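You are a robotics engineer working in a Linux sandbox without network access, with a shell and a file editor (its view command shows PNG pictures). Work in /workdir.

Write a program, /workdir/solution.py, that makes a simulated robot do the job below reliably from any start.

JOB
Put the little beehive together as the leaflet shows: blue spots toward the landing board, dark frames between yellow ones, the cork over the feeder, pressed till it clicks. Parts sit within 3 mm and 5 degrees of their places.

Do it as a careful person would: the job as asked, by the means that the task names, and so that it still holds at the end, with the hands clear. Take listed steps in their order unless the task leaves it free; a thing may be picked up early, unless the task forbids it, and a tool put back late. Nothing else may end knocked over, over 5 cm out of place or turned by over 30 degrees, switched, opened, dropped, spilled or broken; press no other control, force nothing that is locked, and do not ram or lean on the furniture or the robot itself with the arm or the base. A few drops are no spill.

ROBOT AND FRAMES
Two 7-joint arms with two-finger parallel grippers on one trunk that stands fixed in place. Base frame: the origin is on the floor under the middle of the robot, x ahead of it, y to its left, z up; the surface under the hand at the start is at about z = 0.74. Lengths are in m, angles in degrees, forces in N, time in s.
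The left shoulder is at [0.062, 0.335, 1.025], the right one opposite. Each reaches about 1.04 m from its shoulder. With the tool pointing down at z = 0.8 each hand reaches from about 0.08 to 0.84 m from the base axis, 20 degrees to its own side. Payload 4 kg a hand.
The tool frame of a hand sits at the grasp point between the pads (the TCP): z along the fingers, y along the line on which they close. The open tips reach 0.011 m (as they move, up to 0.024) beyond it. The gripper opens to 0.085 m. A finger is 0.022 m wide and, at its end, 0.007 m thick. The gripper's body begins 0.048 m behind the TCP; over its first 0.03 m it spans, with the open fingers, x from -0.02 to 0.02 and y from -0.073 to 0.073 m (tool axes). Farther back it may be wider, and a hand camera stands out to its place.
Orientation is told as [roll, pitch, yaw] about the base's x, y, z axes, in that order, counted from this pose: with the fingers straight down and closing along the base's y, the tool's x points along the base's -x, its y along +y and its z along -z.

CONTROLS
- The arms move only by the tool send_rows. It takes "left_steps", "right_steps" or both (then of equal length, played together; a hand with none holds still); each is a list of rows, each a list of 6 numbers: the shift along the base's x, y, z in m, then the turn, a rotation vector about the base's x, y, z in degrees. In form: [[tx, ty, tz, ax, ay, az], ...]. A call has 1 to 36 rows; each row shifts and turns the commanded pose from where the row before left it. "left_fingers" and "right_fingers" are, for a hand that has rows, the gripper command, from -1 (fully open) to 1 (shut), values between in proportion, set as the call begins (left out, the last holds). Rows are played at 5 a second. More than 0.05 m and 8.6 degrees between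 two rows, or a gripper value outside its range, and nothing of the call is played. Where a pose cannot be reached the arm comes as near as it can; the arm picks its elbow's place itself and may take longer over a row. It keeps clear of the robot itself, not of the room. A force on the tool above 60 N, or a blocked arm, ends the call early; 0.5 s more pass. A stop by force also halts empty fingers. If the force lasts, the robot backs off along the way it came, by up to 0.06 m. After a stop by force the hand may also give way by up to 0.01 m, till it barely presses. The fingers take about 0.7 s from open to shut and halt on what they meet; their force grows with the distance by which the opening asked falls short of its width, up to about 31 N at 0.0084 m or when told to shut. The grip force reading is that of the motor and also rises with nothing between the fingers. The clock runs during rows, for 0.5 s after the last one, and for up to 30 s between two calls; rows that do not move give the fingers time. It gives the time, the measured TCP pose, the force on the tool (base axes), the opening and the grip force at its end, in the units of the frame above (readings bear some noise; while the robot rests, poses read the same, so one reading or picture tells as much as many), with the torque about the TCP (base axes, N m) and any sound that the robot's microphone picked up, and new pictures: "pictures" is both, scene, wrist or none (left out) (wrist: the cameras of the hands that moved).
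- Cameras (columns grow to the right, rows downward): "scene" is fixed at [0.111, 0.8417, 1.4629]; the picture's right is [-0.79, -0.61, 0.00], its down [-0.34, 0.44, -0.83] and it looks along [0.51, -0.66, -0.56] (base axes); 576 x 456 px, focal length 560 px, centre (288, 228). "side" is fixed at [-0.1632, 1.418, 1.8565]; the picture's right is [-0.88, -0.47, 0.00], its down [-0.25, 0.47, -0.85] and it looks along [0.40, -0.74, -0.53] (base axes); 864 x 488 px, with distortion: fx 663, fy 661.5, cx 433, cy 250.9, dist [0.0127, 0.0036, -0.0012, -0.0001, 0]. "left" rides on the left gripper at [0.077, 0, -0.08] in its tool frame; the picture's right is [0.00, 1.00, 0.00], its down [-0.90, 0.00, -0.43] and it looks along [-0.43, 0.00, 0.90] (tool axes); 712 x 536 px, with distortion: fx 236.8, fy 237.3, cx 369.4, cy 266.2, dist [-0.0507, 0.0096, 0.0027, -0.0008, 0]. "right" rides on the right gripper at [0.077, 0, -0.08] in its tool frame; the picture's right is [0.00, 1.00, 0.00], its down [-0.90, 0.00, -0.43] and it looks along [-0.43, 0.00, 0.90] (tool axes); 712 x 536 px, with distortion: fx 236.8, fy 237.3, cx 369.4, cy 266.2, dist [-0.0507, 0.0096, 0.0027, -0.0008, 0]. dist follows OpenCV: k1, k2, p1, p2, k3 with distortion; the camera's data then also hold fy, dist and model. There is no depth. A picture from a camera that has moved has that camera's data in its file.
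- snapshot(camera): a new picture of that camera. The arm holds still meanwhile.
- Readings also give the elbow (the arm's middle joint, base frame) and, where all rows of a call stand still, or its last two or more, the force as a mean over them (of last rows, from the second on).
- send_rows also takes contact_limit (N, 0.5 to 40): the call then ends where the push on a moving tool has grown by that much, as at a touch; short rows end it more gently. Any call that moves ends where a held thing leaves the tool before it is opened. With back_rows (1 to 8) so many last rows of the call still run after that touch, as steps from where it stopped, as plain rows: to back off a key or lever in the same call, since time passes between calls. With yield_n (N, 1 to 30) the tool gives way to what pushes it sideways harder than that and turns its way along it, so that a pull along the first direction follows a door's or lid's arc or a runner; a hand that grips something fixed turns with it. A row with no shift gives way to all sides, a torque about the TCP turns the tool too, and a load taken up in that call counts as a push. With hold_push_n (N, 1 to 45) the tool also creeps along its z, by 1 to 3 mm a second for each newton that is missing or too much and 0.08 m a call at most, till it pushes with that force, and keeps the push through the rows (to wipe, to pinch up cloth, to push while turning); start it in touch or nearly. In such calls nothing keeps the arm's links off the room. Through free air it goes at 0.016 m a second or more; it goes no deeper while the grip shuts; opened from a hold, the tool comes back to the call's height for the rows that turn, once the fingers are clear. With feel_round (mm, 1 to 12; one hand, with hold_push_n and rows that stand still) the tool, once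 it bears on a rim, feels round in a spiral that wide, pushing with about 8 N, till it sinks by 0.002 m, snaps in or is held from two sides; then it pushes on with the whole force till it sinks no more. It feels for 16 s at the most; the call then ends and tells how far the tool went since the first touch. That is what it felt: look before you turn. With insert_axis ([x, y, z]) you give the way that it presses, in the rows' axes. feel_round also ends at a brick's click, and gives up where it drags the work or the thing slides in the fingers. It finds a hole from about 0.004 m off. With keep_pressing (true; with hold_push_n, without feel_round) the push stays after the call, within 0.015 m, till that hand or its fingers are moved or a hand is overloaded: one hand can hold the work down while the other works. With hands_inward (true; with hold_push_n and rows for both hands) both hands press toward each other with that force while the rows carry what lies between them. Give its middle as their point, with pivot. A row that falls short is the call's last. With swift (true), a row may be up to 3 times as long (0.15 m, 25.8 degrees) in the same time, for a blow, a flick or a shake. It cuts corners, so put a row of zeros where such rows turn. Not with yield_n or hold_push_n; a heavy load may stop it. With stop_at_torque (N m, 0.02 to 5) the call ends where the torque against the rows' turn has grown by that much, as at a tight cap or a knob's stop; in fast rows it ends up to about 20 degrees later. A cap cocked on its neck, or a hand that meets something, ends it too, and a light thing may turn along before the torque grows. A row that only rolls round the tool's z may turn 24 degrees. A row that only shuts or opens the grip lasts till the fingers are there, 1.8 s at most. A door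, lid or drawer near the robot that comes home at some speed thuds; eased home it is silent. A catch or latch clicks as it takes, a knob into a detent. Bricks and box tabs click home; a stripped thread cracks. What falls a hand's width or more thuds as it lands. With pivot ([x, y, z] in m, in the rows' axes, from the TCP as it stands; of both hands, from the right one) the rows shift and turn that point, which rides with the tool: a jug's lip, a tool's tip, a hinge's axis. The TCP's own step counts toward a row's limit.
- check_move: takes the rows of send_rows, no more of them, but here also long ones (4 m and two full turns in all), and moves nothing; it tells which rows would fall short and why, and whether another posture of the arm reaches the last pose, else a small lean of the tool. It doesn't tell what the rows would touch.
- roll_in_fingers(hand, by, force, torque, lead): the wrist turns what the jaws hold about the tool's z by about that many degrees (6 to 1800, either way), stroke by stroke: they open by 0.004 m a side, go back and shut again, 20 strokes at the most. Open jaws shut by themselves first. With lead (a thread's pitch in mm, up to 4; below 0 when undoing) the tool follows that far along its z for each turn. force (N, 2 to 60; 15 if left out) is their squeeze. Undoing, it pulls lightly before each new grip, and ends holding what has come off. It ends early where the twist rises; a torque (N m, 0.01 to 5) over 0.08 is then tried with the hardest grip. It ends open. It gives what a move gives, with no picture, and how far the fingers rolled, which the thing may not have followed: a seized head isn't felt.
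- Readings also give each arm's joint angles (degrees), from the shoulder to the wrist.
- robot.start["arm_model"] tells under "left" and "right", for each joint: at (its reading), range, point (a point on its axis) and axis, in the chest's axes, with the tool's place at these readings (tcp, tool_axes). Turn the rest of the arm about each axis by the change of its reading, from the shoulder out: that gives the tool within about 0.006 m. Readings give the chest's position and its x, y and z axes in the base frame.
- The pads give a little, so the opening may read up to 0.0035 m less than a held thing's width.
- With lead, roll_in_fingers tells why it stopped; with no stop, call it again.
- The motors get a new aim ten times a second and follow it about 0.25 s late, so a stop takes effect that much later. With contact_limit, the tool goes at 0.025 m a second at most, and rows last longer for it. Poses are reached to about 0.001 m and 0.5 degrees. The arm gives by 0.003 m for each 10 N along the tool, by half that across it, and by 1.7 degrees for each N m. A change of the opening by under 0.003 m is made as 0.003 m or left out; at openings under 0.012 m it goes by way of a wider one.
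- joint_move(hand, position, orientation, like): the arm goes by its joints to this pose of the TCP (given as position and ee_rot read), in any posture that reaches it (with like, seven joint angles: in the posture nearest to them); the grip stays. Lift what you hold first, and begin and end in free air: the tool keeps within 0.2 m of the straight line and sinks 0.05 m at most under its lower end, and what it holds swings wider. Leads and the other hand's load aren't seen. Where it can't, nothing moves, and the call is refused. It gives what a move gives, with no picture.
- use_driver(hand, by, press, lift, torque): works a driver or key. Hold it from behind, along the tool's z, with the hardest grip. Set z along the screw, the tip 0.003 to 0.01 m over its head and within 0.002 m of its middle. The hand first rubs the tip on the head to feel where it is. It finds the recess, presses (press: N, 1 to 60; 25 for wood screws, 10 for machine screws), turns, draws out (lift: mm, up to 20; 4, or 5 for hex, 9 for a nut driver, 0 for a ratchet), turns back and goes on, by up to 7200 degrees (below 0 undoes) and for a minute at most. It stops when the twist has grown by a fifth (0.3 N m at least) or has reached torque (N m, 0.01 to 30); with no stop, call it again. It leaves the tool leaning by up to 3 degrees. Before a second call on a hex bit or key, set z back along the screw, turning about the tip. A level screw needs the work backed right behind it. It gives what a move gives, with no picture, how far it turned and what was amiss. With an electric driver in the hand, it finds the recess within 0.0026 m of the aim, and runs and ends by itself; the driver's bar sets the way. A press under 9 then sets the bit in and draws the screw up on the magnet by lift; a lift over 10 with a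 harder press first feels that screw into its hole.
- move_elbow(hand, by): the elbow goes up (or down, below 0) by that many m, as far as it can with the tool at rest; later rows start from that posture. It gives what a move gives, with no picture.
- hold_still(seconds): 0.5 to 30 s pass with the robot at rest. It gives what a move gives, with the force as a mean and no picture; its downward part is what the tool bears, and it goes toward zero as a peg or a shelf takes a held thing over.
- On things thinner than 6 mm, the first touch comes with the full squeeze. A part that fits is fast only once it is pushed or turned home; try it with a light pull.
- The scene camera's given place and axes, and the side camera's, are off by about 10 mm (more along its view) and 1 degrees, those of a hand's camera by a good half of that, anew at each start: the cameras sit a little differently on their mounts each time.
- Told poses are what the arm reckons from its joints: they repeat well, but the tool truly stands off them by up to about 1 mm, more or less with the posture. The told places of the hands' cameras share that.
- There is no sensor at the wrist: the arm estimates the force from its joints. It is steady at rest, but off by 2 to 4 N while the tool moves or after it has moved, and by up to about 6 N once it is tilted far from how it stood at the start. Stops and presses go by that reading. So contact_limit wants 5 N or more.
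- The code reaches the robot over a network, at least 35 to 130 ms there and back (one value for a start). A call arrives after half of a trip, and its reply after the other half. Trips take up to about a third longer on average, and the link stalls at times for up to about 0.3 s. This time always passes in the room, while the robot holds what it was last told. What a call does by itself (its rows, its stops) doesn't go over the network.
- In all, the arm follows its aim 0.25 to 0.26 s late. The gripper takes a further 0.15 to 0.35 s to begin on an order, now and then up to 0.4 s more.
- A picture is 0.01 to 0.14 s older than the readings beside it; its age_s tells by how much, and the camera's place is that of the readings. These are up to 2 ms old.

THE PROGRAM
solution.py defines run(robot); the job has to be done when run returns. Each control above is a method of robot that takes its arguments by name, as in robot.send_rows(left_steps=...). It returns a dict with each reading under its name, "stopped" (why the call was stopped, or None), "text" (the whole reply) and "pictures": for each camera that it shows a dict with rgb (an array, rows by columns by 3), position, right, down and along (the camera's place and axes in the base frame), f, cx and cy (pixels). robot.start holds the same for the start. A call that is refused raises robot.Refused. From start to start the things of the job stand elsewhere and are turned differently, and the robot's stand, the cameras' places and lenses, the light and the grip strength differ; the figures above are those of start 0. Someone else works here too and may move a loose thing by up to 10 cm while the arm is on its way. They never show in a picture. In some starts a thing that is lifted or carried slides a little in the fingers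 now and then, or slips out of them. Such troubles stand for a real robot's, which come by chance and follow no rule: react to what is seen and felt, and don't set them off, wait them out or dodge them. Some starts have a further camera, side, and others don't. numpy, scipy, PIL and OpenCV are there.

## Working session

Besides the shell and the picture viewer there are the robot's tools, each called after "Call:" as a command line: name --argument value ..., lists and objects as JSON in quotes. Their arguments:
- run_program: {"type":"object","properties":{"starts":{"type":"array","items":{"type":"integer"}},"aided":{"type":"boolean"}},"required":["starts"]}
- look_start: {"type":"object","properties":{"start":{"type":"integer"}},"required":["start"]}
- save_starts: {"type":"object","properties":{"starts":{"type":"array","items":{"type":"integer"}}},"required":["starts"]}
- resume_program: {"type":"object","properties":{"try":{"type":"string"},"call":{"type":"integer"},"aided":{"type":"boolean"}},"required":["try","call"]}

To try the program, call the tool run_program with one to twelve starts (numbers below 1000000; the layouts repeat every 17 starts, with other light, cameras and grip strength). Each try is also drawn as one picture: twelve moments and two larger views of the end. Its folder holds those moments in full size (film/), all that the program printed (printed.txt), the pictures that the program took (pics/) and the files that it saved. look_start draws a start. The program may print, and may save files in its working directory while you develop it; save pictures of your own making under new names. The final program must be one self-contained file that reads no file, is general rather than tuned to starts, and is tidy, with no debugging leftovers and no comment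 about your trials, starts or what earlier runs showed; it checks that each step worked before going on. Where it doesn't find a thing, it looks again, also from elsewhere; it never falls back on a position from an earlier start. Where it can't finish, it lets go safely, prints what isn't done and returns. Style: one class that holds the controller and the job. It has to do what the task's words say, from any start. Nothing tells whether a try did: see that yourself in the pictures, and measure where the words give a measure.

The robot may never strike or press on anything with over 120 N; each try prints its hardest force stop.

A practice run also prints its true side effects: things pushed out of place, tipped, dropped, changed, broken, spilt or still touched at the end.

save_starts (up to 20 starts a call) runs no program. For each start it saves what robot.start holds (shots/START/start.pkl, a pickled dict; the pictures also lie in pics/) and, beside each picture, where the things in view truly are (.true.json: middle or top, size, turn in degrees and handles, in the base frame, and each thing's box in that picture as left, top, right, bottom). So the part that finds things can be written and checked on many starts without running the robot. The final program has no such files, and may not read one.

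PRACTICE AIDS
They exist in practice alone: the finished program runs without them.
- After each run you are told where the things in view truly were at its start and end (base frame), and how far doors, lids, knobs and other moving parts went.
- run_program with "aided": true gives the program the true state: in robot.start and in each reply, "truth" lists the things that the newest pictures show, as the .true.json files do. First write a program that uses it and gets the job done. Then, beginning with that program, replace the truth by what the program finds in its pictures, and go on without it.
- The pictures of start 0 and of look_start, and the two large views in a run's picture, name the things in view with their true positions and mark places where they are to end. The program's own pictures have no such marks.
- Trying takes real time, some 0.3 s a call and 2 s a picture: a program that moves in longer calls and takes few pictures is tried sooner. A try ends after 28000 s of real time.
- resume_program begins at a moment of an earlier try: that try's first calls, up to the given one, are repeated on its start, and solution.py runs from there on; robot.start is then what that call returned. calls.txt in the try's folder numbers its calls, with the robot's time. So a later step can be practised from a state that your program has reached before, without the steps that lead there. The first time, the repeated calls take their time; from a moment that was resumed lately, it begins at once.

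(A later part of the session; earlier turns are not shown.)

View /workdir/pics/sheet.png

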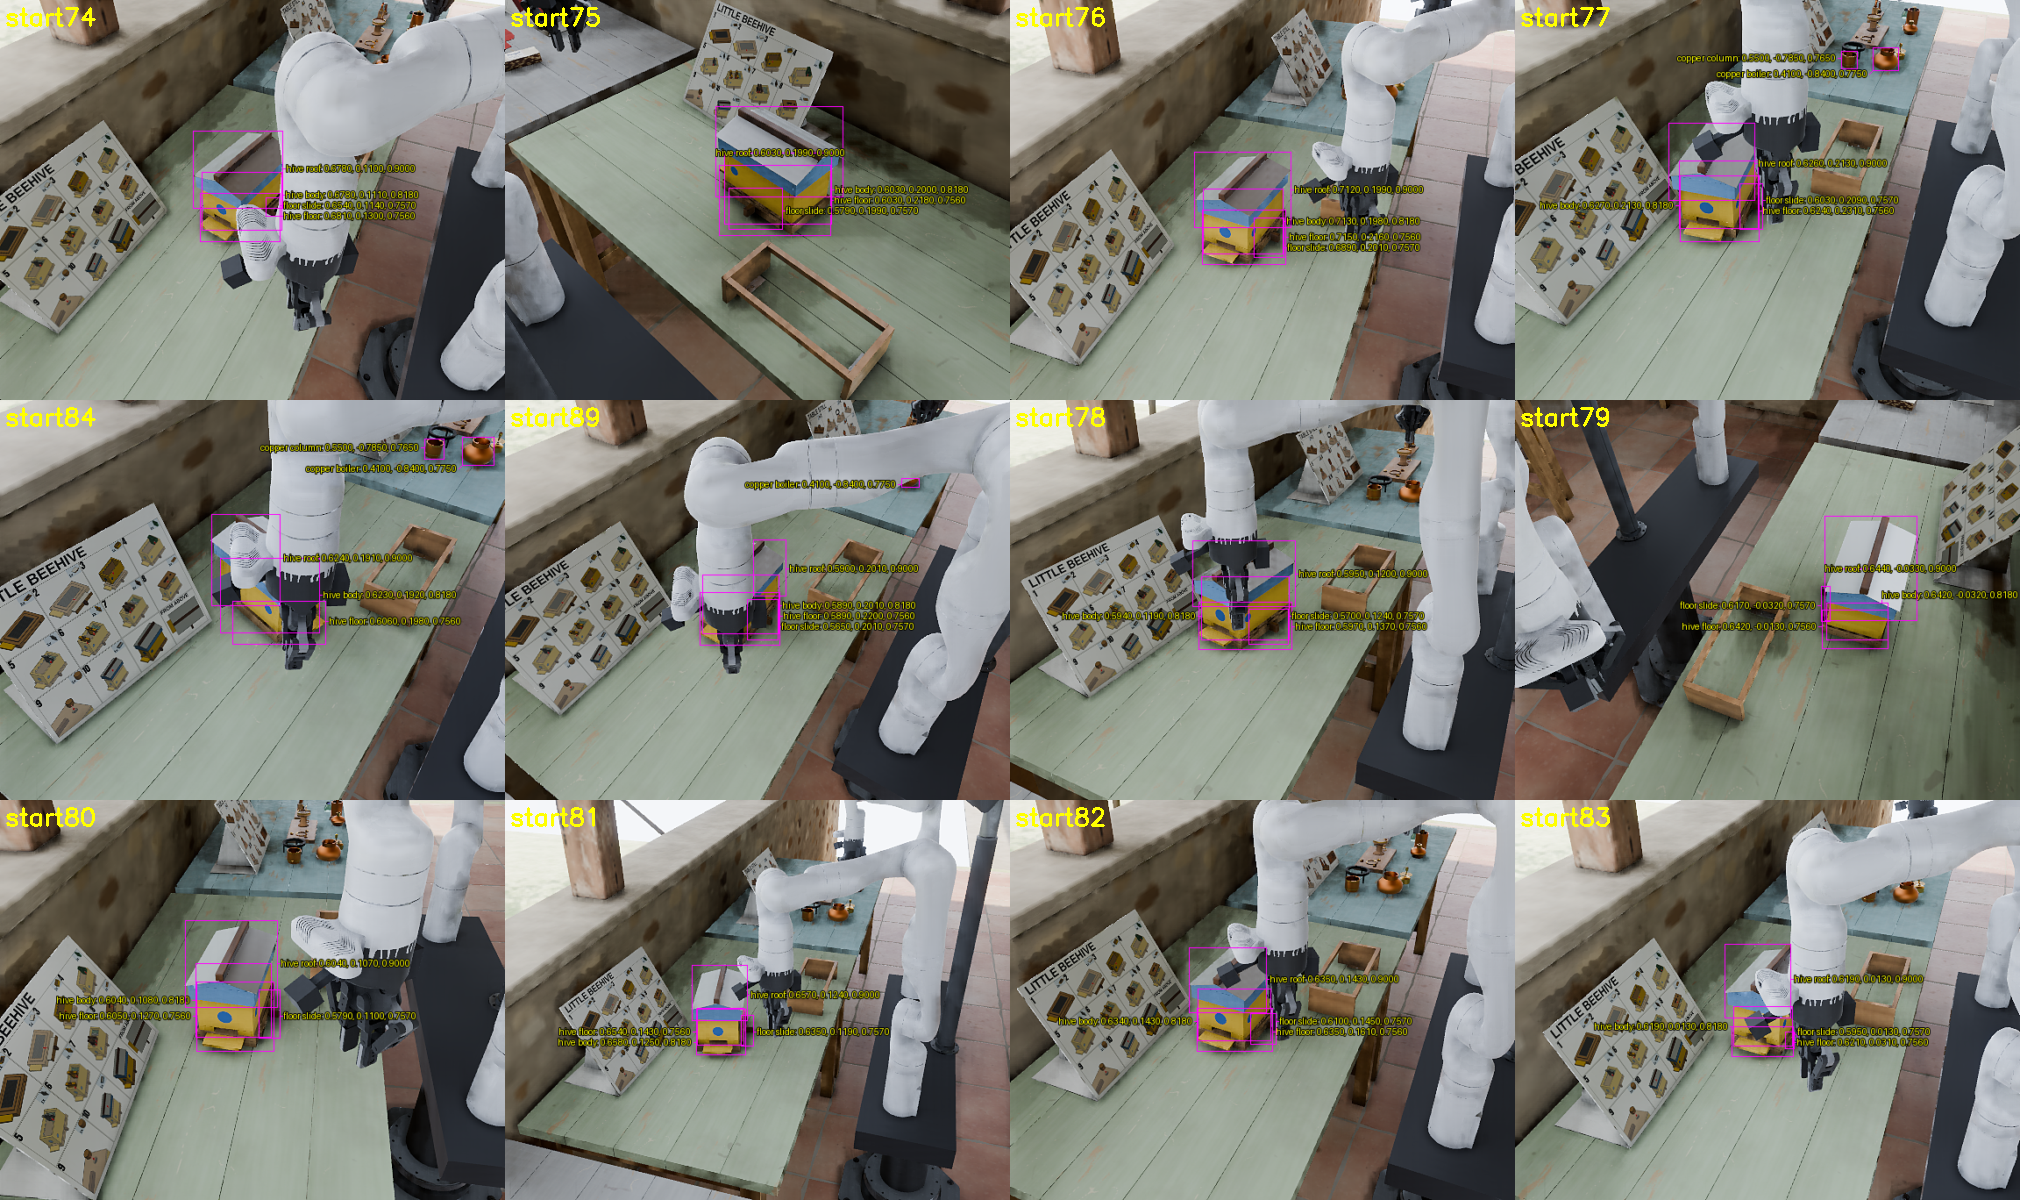

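View /workdir/runs/051_start81/film.png

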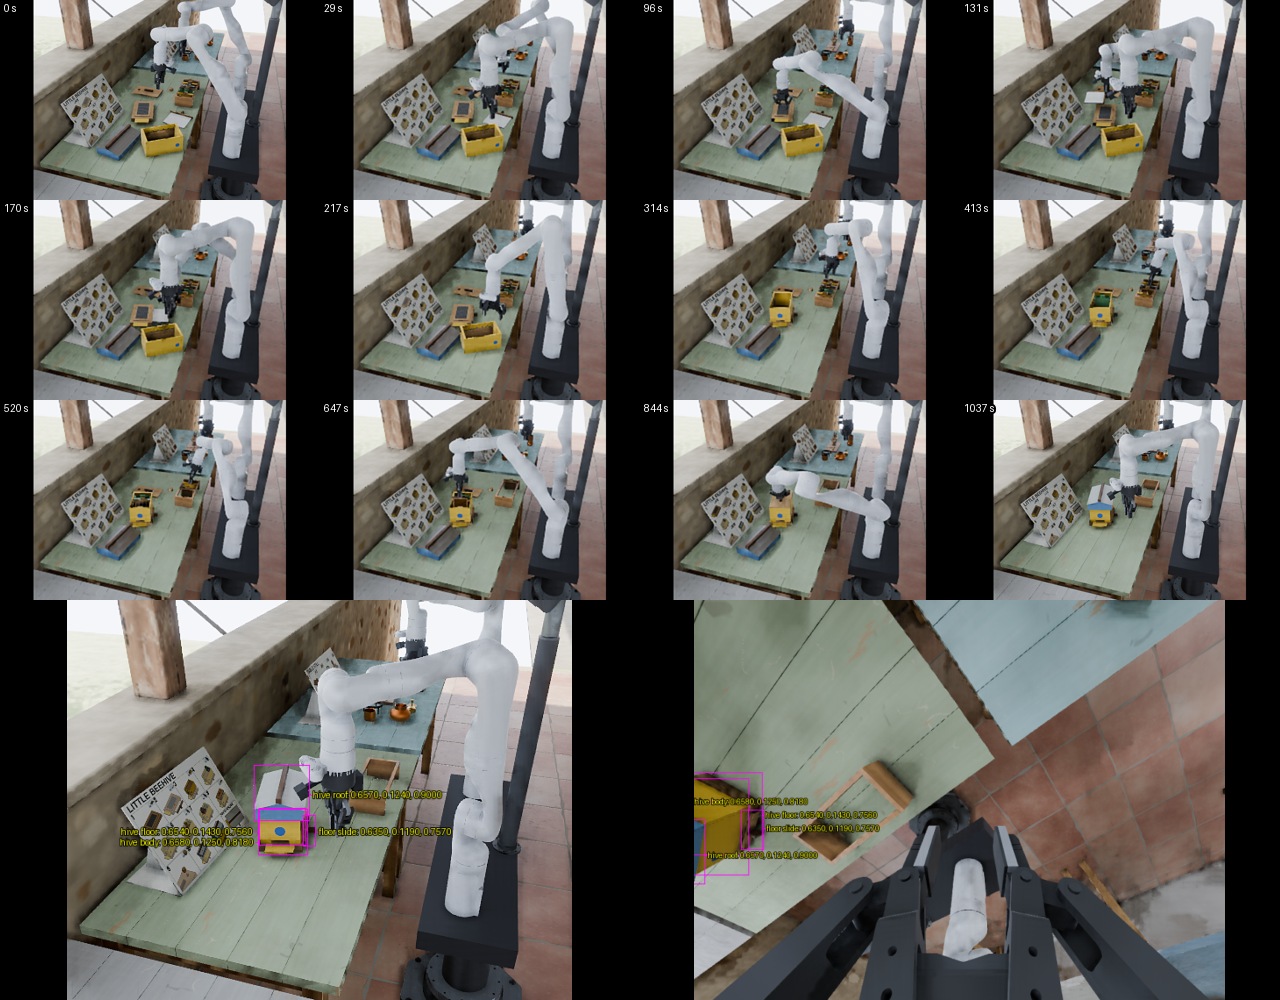

